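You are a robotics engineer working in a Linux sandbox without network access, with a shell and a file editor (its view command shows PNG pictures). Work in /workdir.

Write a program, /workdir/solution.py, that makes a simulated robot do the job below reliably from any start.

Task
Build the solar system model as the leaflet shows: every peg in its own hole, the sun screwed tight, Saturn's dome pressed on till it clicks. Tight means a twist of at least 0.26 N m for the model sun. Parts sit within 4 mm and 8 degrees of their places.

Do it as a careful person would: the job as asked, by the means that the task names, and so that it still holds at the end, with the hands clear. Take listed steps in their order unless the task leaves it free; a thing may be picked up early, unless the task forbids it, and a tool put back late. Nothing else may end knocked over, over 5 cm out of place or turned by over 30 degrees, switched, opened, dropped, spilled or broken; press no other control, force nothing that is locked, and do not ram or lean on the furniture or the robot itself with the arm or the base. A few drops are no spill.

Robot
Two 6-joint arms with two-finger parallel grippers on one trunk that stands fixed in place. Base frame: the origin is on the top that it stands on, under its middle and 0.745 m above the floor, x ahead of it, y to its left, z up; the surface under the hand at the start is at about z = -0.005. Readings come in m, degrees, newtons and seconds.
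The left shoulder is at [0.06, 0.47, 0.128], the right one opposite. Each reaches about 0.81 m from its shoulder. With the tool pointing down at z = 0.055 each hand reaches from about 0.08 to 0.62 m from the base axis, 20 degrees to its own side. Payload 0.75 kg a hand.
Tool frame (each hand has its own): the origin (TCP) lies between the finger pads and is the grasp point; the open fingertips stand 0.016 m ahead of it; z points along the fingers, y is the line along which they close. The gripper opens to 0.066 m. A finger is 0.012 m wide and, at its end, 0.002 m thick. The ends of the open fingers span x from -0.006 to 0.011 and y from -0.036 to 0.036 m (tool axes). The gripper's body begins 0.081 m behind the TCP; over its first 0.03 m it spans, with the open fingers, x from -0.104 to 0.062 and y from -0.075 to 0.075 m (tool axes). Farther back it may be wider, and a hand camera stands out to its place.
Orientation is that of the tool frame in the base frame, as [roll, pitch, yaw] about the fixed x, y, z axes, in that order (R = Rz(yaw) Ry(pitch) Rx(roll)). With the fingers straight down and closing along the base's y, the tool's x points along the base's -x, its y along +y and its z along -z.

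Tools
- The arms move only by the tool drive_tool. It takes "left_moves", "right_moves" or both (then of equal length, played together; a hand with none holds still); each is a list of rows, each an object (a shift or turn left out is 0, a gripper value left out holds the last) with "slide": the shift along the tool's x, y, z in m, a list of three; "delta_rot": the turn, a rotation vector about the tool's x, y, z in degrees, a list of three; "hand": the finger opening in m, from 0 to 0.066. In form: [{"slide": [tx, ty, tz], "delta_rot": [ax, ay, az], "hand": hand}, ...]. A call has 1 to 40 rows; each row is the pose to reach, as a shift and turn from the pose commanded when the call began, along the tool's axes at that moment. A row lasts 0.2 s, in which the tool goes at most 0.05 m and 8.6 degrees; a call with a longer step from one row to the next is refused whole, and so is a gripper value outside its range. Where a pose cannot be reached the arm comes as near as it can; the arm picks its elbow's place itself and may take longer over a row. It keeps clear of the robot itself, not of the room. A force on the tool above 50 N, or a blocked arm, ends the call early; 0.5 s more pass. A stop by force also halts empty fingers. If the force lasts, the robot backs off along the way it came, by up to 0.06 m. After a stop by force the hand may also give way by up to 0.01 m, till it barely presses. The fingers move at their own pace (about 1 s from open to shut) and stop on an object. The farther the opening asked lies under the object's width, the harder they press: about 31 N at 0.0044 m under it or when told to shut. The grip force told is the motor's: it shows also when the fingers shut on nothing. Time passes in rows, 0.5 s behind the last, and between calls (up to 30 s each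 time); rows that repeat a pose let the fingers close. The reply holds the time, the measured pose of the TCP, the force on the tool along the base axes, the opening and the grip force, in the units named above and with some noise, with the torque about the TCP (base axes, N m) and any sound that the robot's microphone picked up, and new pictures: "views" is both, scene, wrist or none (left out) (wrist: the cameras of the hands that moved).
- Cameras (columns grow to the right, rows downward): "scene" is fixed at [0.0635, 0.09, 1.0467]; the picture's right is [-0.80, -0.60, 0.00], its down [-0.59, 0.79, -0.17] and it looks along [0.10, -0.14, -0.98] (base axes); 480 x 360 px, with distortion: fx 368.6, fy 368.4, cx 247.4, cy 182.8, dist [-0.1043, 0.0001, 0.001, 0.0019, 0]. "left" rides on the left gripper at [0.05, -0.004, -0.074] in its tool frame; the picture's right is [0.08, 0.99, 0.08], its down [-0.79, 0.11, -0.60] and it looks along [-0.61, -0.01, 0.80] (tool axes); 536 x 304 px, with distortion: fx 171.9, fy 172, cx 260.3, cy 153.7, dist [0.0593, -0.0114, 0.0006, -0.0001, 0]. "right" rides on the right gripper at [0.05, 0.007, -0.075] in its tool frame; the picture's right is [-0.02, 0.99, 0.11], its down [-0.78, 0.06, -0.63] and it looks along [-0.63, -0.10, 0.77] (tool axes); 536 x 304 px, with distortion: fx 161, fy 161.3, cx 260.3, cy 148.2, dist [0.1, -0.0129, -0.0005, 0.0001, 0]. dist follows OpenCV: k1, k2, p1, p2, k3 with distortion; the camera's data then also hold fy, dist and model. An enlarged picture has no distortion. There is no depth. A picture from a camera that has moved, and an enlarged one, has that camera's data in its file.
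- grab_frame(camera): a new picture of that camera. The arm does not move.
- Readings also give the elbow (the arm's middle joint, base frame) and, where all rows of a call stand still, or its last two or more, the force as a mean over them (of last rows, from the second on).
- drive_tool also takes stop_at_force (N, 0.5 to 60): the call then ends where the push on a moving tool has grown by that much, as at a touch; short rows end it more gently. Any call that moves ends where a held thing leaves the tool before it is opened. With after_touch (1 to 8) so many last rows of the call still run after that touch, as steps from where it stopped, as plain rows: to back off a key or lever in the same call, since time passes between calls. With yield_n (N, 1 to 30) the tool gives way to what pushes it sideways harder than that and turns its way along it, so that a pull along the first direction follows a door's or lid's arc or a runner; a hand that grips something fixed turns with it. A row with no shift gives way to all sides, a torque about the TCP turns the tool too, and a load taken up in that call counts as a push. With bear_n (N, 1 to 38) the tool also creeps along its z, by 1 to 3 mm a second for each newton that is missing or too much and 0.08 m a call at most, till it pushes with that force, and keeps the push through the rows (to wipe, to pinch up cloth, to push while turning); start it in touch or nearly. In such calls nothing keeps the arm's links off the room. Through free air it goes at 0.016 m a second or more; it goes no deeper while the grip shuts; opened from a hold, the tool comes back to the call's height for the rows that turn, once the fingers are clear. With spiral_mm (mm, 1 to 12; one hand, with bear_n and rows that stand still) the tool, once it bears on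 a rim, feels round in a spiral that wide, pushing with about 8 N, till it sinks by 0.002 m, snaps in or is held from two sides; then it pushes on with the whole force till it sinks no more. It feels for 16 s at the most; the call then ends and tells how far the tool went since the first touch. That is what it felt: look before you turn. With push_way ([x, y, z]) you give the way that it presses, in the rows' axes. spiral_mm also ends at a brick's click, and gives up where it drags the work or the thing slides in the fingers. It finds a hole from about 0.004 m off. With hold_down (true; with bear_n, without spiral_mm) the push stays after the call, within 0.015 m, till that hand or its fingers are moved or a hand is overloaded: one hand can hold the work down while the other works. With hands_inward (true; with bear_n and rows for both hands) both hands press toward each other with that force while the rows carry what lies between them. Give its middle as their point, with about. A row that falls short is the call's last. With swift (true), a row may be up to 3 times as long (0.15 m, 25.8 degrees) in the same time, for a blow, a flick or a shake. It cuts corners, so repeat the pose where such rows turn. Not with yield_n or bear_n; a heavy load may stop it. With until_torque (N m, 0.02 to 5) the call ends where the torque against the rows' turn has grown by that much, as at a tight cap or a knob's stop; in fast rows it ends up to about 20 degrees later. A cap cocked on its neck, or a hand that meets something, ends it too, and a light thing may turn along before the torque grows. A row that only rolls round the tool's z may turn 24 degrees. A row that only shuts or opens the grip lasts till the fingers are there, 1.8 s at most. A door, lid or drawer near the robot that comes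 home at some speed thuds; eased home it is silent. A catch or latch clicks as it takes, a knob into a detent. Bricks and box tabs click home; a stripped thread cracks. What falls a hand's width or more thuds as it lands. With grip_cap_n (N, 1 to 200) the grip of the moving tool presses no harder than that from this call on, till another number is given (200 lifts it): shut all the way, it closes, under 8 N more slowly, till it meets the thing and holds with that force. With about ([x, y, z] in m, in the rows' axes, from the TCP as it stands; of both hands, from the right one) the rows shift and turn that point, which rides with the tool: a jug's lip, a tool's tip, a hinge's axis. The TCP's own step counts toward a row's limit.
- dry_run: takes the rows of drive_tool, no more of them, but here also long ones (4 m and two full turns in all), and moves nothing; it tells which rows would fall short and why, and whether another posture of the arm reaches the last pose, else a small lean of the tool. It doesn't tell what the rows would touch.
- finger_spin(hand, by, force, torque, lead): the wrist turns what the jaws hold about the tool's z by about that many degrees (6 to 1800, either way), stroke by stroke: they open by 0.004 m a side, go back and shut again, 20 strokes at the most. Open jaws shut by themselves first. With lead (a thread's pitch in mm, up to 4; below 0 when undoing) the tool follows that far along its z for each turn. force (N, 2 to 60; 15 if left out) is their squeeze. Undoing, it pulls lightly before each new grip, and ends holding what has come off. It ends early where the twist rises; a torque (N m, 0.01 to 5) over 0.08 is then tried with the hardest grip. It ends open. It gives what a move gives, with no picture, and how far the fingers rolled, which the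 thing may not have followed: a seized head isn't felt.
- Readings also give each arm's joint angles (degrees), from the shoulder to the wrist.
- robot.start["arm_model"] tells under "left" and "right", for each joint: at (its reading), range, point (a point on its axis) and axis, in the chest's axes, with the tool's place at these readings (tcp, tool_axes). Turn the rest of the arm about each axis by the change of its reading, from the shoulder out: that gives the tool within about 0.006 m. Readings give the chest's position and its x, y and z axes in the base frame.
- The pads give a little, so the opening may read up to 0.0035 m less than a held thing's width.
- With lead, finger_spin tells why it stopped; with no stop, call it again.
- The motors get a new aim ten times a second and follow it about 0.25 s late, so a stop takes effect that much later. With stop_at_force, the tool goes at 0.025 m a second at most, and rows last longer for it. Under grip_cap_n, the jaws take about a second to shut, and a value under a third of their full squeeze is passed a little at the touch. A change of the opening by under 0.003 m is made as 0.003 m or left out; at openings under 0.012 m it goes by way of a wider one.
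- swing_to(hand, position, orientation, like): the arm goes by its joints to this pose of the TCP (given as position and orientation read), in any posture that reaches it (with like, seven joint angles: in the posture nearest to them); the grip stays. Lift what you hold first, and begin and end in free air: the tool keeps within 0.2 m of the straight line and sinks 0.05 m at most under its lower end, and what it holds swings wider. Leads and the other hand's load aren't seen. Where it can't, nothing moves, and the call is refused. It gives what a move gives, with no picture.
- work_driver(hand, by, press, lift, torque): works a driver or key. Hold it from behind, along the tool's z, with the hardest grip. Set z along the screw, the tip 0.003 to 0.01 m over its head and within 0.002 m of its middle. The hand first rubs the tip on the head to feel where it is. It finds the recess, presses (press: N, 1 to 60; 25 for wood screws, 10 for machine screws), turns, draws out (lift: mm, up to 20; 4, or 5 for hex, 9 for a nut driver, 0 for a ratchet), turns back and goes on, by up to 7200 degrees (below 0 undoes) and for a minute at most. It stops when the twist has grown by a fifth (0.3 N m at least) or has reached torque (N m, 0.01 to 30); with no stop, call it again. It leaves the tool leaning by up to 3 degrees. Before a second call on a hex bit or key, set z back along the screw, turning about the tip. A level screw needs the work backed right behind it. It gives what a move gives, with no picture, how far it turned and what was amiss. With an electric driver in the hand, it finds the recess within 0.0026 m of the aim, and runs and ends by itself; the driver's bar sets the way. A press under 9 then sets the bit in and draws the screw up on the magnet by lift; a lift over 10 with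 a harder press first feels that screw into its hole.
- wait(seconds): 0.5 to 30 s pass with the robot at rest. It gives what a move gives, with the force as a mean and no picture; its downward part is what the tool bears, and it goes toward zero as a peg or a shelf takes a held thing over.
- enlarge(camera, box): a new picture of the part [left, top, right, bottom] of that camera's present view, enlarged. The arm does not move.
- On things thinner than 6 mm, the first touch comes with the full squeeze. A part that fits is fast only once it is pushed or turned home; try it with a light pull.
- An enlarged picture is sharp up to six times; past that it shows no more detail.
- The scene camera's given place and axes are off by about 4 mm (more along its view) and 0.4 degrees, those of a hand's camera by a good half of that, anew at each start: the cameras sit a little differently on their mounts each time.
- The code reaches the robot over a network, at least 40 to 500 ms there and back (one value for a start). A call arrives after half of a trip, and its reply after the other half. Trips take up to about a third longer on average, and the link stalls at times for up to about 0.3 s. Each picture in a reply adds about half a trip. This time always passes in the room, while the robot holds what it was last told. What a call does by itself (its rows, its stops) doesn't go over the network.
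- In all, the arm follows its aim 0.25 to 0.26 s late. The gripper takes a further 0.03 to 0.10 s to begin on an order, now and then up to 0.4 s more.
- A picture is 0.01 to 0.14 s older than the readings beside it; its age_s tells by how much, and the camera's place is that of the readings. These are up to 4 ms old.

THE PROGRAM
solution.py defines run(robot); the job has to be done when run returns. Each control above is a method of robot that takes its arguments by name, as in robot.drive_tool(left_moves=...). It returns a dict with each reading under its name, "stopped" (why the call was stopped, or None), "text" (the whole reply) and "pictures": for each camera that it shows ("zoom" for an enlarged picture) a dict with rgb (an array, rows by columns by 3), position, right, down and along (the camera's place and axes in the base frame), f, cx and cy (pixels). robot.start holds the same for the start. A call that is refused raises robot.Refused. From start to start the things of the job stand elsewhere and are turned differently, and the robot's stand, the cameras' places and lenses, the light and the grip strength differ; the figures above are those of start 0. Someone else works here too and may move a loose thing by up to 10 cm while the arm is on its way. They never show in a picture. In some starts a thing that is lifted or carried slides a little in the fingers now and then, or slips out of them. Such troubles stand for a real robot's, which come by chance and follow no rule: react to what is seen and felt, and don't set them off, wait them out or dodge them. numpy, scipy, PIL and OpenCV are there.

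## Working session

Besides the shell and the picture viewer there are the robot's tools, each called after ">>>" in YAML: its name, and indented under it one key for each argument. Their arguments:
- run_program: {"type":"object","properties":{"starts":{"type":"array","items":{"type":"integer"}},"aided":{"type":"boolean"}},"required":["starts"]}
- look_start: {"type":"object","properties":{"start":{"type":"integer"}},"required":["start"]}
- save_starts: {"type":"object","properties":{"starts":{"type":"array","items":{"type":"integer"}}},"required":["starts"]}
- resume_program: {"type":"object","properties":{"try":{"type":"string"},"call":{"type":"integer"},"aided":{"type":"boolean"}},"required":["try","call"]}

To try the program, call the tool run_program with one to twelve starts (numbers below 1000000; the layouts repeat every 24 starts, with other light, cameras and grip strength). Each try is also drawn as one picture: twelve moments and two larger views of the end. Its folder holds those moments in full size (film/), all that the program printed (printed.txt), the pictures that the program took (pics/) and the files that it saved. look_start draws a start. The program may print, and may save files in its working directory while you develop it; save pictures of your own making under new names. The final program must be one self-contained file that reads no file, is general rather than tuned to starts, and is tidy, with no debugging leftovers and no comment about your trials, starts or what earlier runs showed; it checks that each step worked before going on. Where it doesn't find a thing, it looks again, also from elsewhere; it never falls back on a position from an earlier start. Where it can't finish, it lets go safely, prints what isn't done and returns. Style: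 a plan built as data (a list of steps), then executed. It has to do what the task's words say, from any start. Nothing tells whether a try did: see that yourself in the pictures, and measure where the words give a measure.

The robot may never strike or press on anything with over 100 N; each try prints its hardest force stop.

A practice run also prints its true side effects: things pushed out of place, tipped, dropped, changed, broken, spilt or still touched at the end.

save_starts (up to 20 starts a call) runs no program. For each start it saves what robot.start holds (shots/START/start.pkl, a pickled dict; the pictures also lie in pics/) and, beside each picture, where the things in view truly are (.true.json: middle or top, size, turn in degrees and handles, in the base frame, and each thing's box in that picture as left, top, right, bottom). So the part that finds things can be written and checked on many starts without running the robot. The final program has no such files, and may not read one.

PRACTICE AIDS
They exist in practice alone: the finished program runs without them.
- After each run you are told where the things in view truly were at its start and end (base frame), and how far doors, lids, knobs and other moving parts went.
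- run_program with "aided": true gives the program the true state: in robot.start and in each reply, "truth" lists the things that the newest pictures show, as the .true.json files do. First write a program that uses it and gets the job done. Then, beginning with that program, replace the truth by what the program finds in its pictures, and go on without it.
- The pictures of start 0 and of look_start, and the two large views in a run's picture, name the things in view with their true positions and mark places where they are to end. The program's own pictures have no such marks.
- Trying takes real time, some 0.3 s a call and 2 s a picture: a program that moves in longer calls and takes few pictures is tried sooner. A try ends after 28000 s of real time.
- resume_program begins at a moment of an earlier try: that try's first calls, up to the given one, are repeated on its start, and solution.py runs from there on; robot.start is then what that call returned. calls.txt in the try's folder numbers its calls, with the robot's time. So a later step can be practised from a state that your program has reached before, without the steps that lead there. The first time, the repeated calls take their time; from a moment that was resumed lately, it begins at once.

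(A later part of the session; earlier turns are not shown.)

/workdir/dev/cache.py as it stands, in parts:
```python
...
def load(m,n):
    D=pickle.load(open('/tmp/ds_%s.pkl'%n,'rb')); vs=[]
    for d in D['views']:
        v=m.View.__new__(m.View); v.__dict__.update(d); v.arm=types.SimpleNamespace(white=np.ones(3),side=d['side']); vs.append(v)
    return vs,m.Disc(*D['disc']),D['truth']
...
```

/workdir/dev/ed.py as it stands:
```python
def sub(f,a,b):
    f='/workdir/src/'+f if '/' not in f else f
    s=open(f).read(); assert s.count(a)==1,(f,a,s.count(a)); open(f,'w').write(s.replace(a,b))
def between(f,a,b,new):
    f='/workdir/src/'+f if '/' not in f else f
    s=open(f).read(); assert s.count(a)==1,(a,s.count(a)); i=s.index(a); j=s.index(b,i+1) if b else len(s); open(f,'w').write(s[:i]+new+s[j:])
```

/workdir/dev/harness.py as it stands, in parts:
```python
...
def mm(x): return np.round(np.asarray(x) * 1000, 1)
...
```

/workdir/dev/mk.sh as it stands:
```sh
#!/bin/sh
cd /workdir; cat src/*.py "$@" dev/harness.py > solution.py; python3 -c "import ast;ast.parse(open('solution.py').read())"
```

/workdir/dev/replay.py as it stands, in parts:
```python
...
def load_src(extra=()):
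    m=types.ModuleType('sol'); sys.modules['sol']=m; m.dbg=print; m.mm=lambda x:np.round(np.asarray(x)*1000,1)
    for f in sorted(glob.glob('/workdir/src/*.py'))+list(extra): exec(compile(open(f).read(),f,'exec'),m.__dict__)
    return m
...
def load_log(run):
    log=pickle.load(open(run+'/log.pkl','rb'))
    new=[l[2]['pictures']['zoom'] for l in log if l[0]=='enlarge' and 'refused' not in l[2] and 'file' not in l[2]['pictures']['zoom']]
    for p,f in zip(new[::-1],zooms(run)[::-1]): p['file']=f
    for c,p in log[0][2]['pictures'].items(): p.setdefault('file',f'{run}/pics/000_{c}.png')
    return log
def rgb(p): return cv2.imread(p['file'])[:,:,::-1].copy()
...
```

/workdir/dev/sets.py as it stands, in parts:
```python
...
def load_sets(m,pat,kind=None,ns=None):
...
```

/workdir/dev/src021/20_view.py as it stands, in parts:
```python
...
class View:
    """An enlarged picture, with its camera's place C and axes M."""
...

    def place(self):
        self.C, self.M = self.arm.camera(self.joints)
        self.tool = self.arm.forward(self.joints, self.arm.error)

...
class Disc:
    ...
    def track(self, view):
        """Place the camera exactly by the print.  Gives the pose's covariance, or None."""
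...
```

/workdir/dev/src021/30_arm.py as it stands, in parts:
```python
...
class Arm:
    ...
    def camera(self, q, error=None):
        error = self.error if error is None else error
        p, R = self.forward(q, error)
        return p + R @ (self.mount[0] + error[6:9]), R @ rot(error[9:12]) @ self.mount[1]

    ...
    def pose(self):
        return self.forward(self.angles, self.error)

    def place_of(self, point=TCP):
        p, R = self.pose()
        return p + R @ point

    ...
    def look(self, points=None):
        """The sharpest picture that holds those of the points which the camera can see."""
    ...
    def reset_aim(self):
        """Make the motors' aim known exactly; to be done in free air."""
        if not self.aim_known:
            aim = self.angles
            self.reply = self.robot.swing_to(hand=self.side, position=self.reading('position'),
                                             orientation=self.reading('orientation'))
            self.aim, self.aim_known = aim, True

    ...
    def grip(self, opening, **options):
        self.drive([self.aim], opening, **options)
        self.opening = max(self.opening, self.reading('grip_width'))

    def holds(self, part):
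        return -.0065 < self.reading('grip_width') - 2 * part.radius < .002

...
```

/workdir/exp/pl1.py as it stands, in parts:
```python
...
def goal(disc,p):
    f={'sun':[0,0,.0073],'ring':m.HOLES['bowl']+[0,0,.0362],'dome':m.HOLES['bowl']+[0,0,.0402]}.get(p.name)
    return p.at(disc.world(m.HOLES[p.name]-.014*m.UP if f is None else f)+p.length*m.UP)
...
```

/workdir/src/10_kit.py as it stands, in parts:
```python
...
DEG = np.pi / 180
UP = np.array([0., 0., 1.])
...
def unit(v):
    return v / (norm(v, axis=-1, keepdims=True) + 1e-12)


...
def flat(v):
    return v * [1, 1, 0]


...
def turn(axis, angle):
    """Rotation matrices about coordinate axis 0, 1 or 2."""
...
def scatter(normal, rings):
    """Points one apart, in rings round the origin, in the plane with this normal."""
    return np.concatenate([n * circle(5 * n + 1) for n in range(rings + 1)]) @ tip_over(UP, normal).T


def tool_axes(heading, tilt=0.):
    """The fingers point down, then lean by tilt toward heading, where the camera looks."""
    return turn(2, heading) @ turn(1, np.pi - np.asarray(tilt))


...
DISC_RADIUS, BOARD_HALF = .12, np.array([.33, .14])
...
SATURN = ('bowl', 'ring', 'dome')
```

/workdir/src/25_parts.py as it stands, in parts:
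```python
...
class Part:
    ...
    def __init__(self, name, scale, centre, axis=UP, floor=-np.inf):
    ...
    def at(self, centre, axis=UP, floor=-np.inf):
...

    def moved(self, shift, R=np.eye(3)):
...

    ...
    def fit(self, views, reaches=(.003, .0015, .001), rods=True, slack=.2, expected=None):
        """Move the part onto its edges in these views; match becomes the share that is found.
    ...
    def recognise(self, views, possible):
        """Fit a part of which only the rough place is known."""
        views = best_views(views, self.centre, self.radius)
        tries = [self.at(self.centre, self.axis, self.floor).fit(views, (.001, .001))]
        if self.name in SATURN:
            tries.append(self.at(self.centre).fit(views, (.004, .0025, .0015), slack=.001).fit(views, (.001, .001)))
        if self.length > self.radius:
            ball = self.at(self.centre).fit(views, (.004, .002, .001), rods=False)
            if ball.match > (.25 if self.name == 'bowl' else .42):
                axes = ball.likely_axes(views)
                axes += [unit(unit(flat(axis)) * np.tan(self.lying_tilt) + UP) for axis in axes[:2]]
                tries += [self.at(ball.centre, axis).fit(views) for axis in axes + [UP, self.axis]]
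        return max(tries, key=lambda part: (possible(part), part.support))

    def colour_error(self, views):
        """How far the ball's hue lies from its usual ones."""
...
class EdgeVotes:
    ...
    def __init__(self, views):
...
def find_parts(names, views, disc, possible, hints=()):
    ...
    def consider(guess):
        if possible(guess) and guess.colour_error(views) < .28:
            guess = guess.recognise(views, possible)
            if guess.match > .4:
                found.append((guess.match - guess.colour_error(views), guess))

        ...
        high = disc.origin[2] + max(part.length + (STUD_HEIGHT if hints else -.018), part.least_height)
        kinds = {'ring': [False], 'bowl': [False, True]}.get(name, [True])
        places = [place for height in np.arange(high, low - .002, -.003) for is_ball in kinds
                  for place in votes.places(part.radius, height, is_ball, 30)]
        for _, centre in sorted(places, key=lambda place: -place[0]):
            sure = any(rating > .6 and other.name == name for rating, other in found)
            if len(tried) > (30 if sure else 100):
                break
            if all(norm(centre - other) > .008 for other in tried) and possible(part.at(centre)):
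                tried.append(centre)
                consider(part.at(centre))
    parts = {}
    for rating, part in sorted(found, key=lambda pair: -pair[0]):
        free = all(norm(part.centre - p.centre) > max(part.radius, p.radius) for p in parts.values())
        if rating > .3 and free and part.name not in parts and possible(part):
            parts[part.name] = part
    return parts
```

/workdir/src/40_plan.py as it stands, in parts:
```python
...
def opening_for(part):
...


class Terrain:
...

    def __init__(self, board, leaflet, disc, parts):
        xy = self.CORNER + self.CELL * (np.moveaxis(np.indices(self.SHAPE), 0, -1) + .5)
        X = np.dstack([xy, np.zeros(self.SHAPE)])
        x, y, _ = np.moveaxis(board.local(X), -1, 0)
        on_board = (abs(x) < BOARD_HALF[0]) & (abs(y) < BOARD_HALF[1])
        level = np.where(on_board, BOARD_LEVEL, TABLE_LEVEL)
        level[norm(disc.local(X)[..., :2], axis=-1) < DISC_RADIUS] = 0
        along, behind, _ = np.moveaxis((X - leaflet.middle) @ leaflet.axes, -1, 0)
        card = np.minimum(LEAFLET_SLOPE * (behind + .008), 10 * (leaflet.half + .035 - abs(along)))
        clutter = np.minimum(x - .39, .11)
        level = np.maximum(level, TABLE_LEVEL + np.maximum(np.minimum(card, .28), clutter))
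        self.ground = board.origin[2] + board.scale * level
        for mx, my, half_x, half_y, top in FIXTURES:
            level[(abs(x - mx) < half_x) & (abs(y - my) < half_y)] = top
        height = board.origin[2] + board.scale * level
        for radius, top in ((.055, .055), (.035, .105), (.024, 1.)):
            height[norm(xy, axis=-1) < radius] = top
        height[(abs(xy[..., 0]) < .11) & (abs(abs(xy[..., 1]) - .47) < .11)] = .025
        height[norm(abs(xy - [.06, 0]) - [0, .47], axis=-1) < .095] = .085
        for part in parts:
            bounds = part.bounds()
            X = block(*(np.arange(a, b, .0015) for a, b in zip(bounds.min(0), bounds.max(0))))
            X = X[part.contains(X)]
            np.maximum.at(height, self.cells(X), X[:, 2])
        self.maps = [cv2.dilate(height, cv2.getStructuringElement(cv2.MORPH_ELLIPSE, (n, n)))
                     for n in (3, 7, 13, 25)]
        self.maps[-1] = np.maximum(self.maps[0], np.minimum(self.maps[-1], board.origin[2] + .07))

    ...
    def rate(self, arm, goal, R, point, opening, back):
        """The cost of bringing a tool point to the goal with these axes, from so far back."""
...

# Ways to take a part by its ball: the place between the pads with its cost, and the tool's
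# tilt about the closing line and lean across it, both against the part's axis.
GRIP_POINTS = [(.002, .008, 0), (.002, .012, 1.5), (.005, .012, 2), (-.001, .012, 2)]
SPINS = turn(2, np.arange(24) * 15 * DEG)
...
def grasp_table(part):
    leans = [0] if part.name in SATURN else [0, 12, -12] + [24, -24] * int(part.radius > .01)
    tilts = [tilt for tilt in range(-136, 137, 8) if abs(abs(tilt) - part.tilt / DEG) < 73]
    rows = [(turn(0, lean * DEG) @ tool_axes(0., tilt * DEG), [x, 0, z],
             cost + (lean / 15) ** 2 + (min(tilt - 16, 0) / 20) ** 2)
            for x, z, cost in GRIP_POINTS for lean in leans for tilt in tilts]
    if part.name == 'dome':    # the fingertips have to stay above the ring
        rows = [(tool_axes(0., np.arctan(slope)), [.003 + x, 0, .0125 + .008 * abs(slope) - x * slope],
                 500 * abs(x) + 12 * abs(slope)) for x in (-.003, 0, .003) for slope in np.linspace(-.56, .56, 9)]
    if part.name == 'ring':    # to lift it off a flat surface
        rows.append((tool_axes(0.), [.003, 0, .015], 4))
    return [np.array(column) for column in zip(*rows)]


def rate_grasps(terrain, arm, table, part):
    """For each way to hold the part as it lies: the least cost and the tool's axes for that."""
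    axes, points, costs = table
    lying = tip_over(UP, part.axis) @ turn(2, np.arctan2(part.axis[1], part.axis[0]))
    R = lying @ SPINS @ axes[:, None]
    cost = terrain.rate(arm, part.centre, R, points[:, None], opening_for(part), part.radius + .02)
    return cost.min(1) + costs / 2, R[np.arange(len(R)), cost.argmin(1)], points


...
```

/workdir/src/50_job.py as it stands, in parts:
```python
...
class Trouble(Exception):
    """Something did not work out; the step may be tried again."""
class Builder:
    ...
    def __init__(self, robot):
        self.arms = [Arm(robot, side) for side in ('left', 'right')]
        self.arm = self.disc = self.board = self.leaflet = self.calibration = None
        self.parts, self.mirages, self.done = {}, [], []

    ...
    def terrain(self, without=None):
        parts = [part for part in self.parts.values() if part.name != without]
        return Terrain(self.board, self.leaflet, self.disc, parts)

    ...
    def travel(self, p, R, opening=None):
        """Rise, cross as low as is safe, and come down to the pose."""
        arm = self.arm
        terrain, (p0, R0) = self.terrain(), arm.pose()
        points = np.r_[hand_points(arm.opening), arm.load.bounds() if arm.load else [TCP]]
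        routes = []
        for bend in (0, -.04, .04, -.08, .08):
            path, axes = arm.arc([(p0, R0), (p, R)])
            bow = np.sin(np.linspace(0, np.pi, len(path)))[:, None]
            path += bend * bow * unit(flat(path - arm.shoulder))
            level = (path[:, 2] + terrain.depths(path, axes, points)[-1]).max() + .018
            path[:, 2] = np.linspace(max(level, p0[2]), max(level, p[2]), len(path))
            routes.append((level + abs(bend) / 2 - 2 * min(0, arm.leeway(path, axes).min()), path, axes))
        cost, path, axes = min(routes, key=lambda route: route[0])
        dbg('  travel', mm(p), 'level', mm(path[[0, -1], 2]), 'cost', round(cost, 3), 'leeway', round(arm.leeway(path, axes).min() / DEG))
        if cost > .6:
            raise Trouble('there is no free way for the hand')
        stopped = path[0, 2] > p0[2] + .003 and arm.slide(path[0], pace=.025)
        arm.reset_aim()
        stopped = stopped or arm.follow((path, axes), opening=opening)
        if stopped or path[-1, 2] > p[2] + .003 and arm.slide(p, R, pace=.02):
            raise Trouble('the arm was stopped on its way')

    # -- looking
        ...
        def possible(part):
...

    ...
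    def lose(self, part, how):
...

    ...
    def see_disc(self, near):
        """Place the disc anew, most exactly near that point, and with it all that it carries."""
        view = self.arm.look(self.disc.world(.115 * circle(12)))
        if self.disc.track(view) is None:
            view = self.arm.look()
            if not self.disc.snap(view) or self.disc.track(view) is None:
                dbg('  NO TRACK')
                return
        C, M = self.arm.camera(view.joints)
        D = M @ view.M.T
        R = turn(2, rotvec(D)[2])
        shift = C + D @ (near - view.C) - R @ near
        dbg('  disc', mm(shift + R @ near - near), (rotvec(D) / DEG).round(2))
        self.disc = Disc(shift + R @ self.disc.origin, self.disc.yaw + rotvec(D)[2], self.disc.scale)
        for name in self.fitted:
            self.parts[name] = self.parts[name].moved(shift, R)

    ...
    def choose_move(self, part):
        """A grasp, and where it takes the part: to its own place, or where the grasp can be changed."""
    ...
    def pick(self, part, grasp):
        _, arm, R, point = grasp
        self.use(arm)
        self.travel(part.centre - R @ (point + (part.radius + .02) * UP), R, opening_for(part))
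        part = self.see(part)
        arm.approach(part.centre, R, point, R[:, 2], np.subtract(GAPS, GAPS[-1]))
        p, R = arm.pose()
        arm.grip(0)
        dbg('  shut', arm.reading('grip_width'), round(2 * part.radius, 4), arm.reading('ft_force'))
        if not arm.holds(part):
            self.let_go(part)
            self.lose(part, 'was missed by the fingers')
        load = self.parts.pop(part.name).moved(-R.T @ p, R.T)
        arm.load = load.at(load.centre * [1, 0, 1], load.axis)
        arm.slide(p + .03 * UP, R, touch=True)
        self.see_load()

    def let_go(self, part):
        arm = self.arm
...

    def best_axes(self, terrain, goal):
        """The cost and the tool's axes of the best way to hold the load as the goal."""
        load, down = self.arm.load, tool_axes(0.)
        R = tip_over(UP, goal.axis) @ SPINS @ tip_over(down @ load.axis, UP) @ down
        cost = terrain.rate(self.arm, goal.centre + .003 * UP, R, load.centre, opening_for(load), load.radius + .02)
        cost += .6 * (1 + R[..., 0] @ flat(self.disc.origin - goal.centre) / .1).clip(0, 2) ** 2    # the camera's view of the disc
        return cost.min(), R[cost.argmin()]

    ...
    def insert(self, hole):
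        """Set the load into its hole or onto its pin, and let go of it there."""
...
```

```bash
cd /workdir && export OMP_NUM_THREADS=1; cat > /tmp/e5.py <<'E'
from ed import *
f='src/25_parts.py'
sub(f,"if possible(guess) and guess.colour_error(views) < .28:","if guess.colour_error(views) < .28:")
sub(f,"and possible(part.at(centre)):","and possible(part.at(centre, -UP)):")
sub(f,"""        return max(tries, key=lambda part: (possible(part), part.support))
""","""        best = max(tries, key=merit)
        if self.name == 'sun' and .42 < best.match < .8:
            tries += [self.at(best.centre, unit(best.axis + .2 * step)).fit(views) for step in scatter(best.axis, 2)]
        return max(tries, key=merit)
""")
sub(f,'''        """Fit a part of which only the rough place is known."""
''','''        """Fit a part of which only the rough place is known."""
        def merit(part):
            return possible(part), part.support

''')
f='src/40_plan.py'
sub(f,"""    rows = [(turn(0, lean * DEG) @ tool_axes(0., tilt * DEG), [x, 0, z],
             cost + (lean / 15) ** 2 + (min(tilt - 16, 0) / 20) ** 2)
""","""    shows_foot = 40 if part.name == 'sun' else 16
    rows = [(turn(0, lean * DEG) @ tool_axes(0., tilt * DEG), [x, 0, z],
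             cost + (lean / 15) ** 2 + min(tilt - shows_foot, 0) ** 2 * shows_foot / 6400)
""")
sub(f,"""        self.ground = board""","""        self.middle, self.ground = disc.origin, board""")
sub(f,"""

# Ways to take a part""","""
    def rate_holding(self, arm, part, R, point):
        \"\"\"The cost of holding the part where it is; over the disc, the camera should face inward.\"\"\"
        inward = flat(self.middle - part.centre)
        blind = (norm(inward) < DISC_RADIUS) * (1 + R[..., 0] @ inward / .1).clip(0, 2) ** 2
        return (self.rate(arm, part.centre, R, point, opening_for(part), part.radius + .02)
                + blind * (.6 + (R[..., 2] @ inward / -.05).clip(0, 1)))


# Ways to take a part""")
sub(f,"terrain.rate(arm, part.centre, R, points[:, None], opening_for(part), part.radius + .02)","terrain.rate_holding(arm, part, R, points[:, None])")
f='src/50_job.py'
sub(f,"""        cost = terrain.rate(self.arm, goal.centre + .003 * UP, R, load.centre, opening_for(load), load.radius + .02)
        cost += .6 * (1 + R[..., 0] @ flat(self.disc.origin - goal.centre) / .1).clip(0, 2) ** 2    # the camera's view of the disc
""","""        cost = terrain.rate_holding(self.arm, goal.moved(.003 * UP), R, load.centre)
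""")
E
PYTHONPATH=dev python3 /tmp/e5.py; python3 exp/rec2.py 021_start79 021_start91 021_start84:194 021_start92:189 | cut -c1-420
cat > exp/trk.py <<'E'
import sys,time; sys.path.insert(0,'/workdir/dev')
from sets import *; import show,plot
m=load_src()
for a in sys.argv[1:]:
  pat,*ns=a.split(':')
  s,b,vs=next(load_sets(m,pat,'inspect')); log=load_log('/workdir/runs/'+pat); arms={a.side:a for a in b.arms}
  for n in map(int,ns):
    p=log[n][2]['pictures']['zoom']; v=m.View(dict(p,rgb=rgb(p)),arms[log[n][1]['camera']]); t0=time.time()
    for sh in .004*m.scatter(m.UP,4):
        v.place(); C=v.C; v.C=v.C+sh
        if b.disc.track(v) is not None: print(pat,n,m.mm(sh),m.mm(v.C-C))
    print(n,time.time()-t0)
E
python3 exp/trk.py 021_start94:241:242:212:344 021_start92:708:724:739:698:858
```

```text
021s79:197 sun was t53 now t42 m0.78
021s79:407 venus was t15 now t15 m0.69
021s79:670 found bowl[363, -217, 17] t74 m0.71
    11
021s79:681 bowl was t74 now t74 m0.77
021s91:197 sun was t54 now t54 m0.95
021s91:266 found sun[281, -46, 58] t0 m0.92
    2
021s84:194 sun was t2 now t73 m0.80
021s92:189 found jupiter[370, -90, 52] t0 m0.92 mercury[150, -134, 40] t0 m0.90 dome[420, -194, 20] t0 m0.86 ring[341, -191, 16] t0 m0.85 mars[481, 287, 46] t0 m0.87 neptune[489, 187, 49] t0 m0.86 moon[245, 309, 45] t0 m0.83 earth[220, -277, 42] t0 m0.91 uranus[176, 156, 44] t0 m0.82 bowl[329, 345, 50] t0 m0.79 sun[434, -105, 37] t0 m0.76 venus[406, 387, 41] t0 m0.74
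    41
021_start94 241 [-4.  0.  0.] [-7.3 -1.5 -0.1]
021_start94 241 [-5.2  6.   0. ] [-7.3 -1.5 -0.1]
021_start94 241 [-7.7  2.3  0. ] [-7.3 -1.5 -0.1]
021_start94 241 [-7.7 -2.3  0. ] [-7.3 -1.5 -0.1]
021_start94 241 [-5.2 -6.   0. ] [-7.3 -1.5 -0.1]
021_start94 241 [-11.1  -4.6   0. ] [-7.3 -1.5 -0.1]
021_start94 241 [-8.5 -8.5  0. ] [-7.3 -1.5 -0.1]
241 1.0002224445343018
021_start94 242 [-4.  0.  0.] [-7.4 -1.5 -0.2]
021_start94 242 [-5.2  6.   0. ] [-7.4 -1.5 -0.2]
021_start94 242 [-7.7  2.3  0. ] [-7.4 -1.5 -0.2]
021_start94 242 [-7.7 -2.3  0. ] [-7.4 -1.4 -0.1]
021_start94 242 [-5.2 -6.   0. ] [-7.4 -1.5 -0.1]
021_start94 242 [-11.1  -4.6   0. ] [-7.4 -1.5 -0.2]
021_start94 242 [-8.5 -8.5  0. ] [-7.4 -1.5 -0.2]
242 1.0086233615875244
021_start94 212 [0. 0. 0.] [0.  0.3 0.1]
021_start94 212 [2.  3.5 0. ] [0.  0.3 0.1]
021_start94 212 [-2.   3.5  0. ] [0.  0.3 0.1]
021_start94 212 [-4.  0.  0.] [0.  0.3 0.1]
021_start94 212 [-2.  -3.5  0. ] [0.  0.3 0.1]
021_start94 212 [ 2.  -3.5  0. ] [0.  0.3 0.1]
021_start94 212 [3.3 7.3 0. ] [0.  0.4 0.1]
021_start94 212 [-1.1 -7.9  0. ] [0.  0.3 0.1]
212 1.002993106842041
021_start94 344 [-7.7 -2.3  0. ] [-9.3 -6.6 -0.1]
021_start94 344 [-5.2 -6.   0. ] [-9.3 -6.6 -0.1]
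021_start94 344 [-11.1  -4.6   0. ] [-9.3 -6.6 -0.1]
021_start94 344 [-8.5 -8.5  0. ] [-9.3 -6.6 -0.1]
021_start94 344 [-11.7 -10.9   0. ] [-9.3 -6.6 -0.1]
344 1.0900869369506836
708 0.5885391235351562
724 0.3662087917327881
739 0.5303583145141602
021_start92 698 [0. 0. 0.] [ 1.3 -1.2  0.2]
021_start92 698 [4. 0. 0.] [ 1.4 -1.2  0.2]
021_start92 698 [-2.  -3.5  0. ] [ 1.4 -1.3  0.2]
021_start92 698 [ 2.  -3.5  0. ] [ 1.3 -1.3  0.2]
698 0.7848832607269287
021_start92 858 [0. 0. 0.] [ 0.9 -0.8  0.4]
021_start92 858 [4. 0. 0.] [ 0.9 -0.8  0.3]
021_start92 858 [-2.  -3.5  0. ] [ 0.9 -0.8  0.4]
021_start92 858 [ 2.  -3.5  0. ] [ 0.9 -0.8  0.4]
858 0.8559701442718506
```

```bash
cd /workdir && export OMP_NUM_THREADS=1; cat > /tmp/e6.py <<'E'
from ed import *
f='src/25_parts.py'
sub(f,"""        best = max(tries, key=merit)
        if self.name == 'sun' and .42 < best.match < .8:
            tries += [self.at(best.centre, unit(best.axis + .2 * step)).fit(views) for step in scatter(best.axis, 2)]
""","""        for _ in range(3):    # a short collar is caught only from nearly the right axis
            best = max(tries, key=merit)
            if self.name == 'sun' and .5 < best.match < .85:
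                axes = unit(best.axis + .15 * scatter(best.axis, 2))
                tries += [self.at(best.centre, axis).fit(views) for axis in axes]
""")
f='src/40_plan.py'
sub(f,"def __init__(self, board, leaflet, disc, parts):\n","def __init__(self, board, leaflet, disc, parts, setbacks):\n        self.middle, self.setbacks = disc.origin, setbacks\n")
sub(f,"self.middle, self.ground = disc.origin, board","self.ground = board")
between(f,"    def rate_holding","# Ways to take a part",'''    def rate_holding(self, arm, part, R, point):
        """The cost of holding the part where it is."""
        cost = self.rate(arm, part.centre, R, point, opening_for(part), part.radius + .02)
        inward = flat(self.middle - part.centre)
        if norm(inward) < DISC_RADIUS:    # the camera has to see the disc
            cost += (1 + R[..., 0] @ inward / .1) ** 2 * (.6 - (R[..., 2] @ inward / .05).clip(-1, 0))
        for place, axes in self.setbacks:
            if norm(place - part.centre) < .01:
                cost += 10 * (norm(R - axes, axis=(-1, -2)) < .5)
        return cost


''')
f='src/50_job.py'
sub(f,"self.parts, self.mirages, self.done = {}, [], []","""self.parts, self.done = {}, []
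        self.mirages = []     # what was taken for a part from afar and is none
        self.setbacks = []    # places, with the tool axes that failed there""")
sub(f,"self.disc, parts)","self.disc, parts, self.setbacks)")
sub(f,"""        if self.disc.track(view) is None:
            view = self.arm.look()
""","""        for shift in .005 * scatter(UP, 3):
            view.place(shift)
            if self.disc.track(view) is not None:
                break
        else:
            view = self.arm.look()
""")
sub('src/20_view.py',"""    def place(self):
        self.C, self.M = self.arm.camera(self.joints)
""","""    def place(self, shift=0.):
        C, self.M = self.arm.camera(self.joints)
        self.C = C + shift
""")
sub(f,"""        p, R = arm.pose()
        arm.grip(0)
""","""        if norm(arm.place_of(point) - part.centre) > .006:
            self.setbacks.append((part.centre, R))
            self.let_go(part)
            self.lose(part, 'could not be reached that way')
        p, R = arm.pose()
        arm.grip(0)
""")
sub(f,"""        if not arm.holds(part):
            self.let_go""","""        if not arm.holds(part):
            self.setbacks.append((part.centre, R))
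            self.let_go""")
sub(f,"""            arm.reset_aim()
        raise Trouble(f'the {goal.name} does not go""","""            arm.reset_aim()
            if attempt in (3, 7):
                self.setbacks.append((goal.centre, R))
                R = None
        raise Trouble(f'the {goal.name} does not go""")
E
cat dev/ed.py; PYTHONPATH=dev python3 /tmp/e6.py; sed -n '/def rate_holding/,/^GRIP_POINTS/p' src/40_plan.py
cat > exp/pl3.py <<'E'
import sys,time; sys.path.insert(0,'/workdir/dev')
from sets import *
m=load_src(); m.dbg=lambda *a:print(*a) if a[0]=='MOVE' else None
for s,b,vs in load_sets(m,sys.argv[1],'inspect'):
    print(s['id'],end=' ')
    try: b.choose_move(b.parts[s['names'][0]])
    except m.Trouble as e: print(e)
E
python3 exp/pl3.py 021 | sed 's/  */ /g'
```

```text
def sub(f,a,b):
    f='/workdir/src/'+f if '/' not in f else f
    s=open(f).read(); assert s.count(a)==1,(f,a,s.count(a)); open(f,'w').write(s.replace(a,b))
def between(f,a,b,new):
    f='/workdir/src/'+f if '/' not in f else f
    s=open(f).read(); assert s.count(a)==1,(a,s.count(a)); i=s.index(a); j=s.index(b,i+1) if b else len(s); open(f,'w').write(s[:i]+new+s[j:])
    def rate_holding(self, arm, part, R, point):
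        """The cost of holding the part where it is."""
        cost = self.rate(arm, part.centre, R, point, opening_for(part), part.radius + .02)
        inward = flat(self.middle - part.centre)
        if norm(inward) < DISC_RADIUS:    # the camera has to see the disc
            cost += (1 + R[..., 0] @ inward / .1) ** 2 * (.6 - (R[..., 2] @ inward / .05).clip(-1, 0))
        for place, axes in self.setbacks:
            if norm(place - part.centre) < .01:
                cost += 10 * (norm(R - axes, axis=(-1, -2)) < .5)
        return cost


# Ways to take a part by its ball: the place between the pads with its cost, and the tool's
# tilt about the closing line and lean across it, both against the part's axis.
GRIP_POINTS = [(.002, .008, 0), (.002, .012, 1.5), (.005, .012, 2), (-.001, .012, 2)]
021s78:198 MOVE sun to sun right cost 3.0 direct 3.0 tilt 13 axis in tool [-0.6428 -0. -0.766 ] [2. 0. 8.]
021s79:197 MOVE sun to sun right cost 2.7 direct 2.7 tilt 13 axis in tool [-0.6428 0. -0.766 ] [2. 0. 8.]
021s79:407 MOVE venus to venus right cost 0.8 direct 0.8 tilt 9 axis in tool [-0.1392 0. -0.9903] [2. 0. 8.]
021s79:681 MOVE bowl to bowl right cost 6.0 direct 6.0 tilt 22 axis in tool [-0.829 -0. -0.5592] [2. 0. 8.]
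021s84:194 MOVE sun to sun right cost 3.8 direct 3.8 tilt 31 axis in tool [-0.5299 -0. -0.848 ] [2. 0. 8.]
021s84:264 MOVE sun to sun right cost 4.2 direct 4.2 tilt 35 axis in tool [-0.6428 0. -0.766 ] [2. 0. 8.]
021s84:439 MOVE venus to venus left cost 5.7 direct 5.7 tilt 41 axis in tool [-0.6428 -0. -0.766 ] [ 2. 0. 12.]
021s84:739 MOVE bowl to bowl right cost 2.7 direct 2.7 tilt 24 axis in tool [-0.4067 -0. -0.9135] [2. 0. 8.]
021s85:197 MOVE sun to sun right cost 5.6 direct 5.6 tilt 16 axis in tool [-0.8988 -0. -0.4384] [2. 0. 8.]
021s86:196 MOVE sun to sun right cost 46.1 direct 46.1 tilt 30 axis in tool [-0.7573 0.4067 -0.5108] [ 5. 0. 12.]
021s88:197 MOVE sun to sun right cost 6.9 direct 6.9 tilt 26 axis in tool [-0.811 0.2079 -0.547 ] [2. 0. 8.]
021s89:194 MOVE sun to sun right cost 3.9 direct 3.9 tilt 32 axis in tool [-0.5299 -0. -0.8481] [2. 0. 8.]
021s89:646 MOVE jupiter to jupiter left cost 3.1 direct 3.1 tilt 40 axis in tool [-0.5299 0. -0.8481] [2. 0. 8.]
021s90:194 MOVE sun to sun right cost 7.4 direct 7.4 tilt 14 axis in tool [-0.951 -0. -0.309] [2. 0. 8.]
021s91:197 MOVE sun to sun right cost 4.0 direct 4.0 tilt 16 axis in tool [-0.6288 -0.2079 -0.7493] [2. 0. 8.]
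021s92:194 MOVE sun to sun right cost 3.9 direct 3.9 tilt 32 axis in tool [-0.5299 -0. -0.848 ] [2. 0. 8.]
021s92:650 MOVE earth to earth right cost 5.1 direct 5.1 tilt 31 axis in tool [-0.5299 -0. -0.8481] [2. 0. 8.]
021s92:751 MOVE earth to earth left cost 0.7 direct 0.7 tilt 9 axis in tool [-0.1392 0. -0.9902] [2. 0. 8.]
021s94:198 MOVE sun to sun right cost 3.5 direct 3.5 tilt 32 axis in tool [-0.5299 0. -0.848 ] [2. 0. 8.]
021s94:328 MOVE sun to sun right cost 3.4 direct 3.4 tilt 32 axis in tool [-0.5299 0. -0.848 ] [2. 0. 8.]
021s95:198 MOVE sun to sun right cost 4.1 direct 4.1 tilt 35 axis in tool [-0.6428 -0. -0.766 ] [2. 0. 8.]
```

```bash
cd /workdir && export OMP_NUM_THREADS=1; cat > /tmp/e7.py <<'E'
from ed import *
f='src/40_plan.py'
sub(f,"""    leans = [0] if part.name in SATURN else [0, 12, -12] + [24, -24] * int(part.radius > .01)
""","""    most = 0 if part.name in SATURN else 36 if part.name == 'sun' else 24 if part.radius > .01 else 12
    leans = range(-most, most + 1, 12)
""")
E
PYTHONPATH=dev python3 /tmp/e7.py; time python3 exp/pl3.py 021_start86 | sed 's/  */ /g'; sh dev/mk.sh
```

```text
021s86:196 MOVE sun to sun right cost 19.8 direct 19.8 tilt 37 axis in tool [-0.6707 0.5877 -0.4524] [ 5. 0. 12.]
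real	0m30.438s
user	0m28.720s
sys	0m1.684s
```

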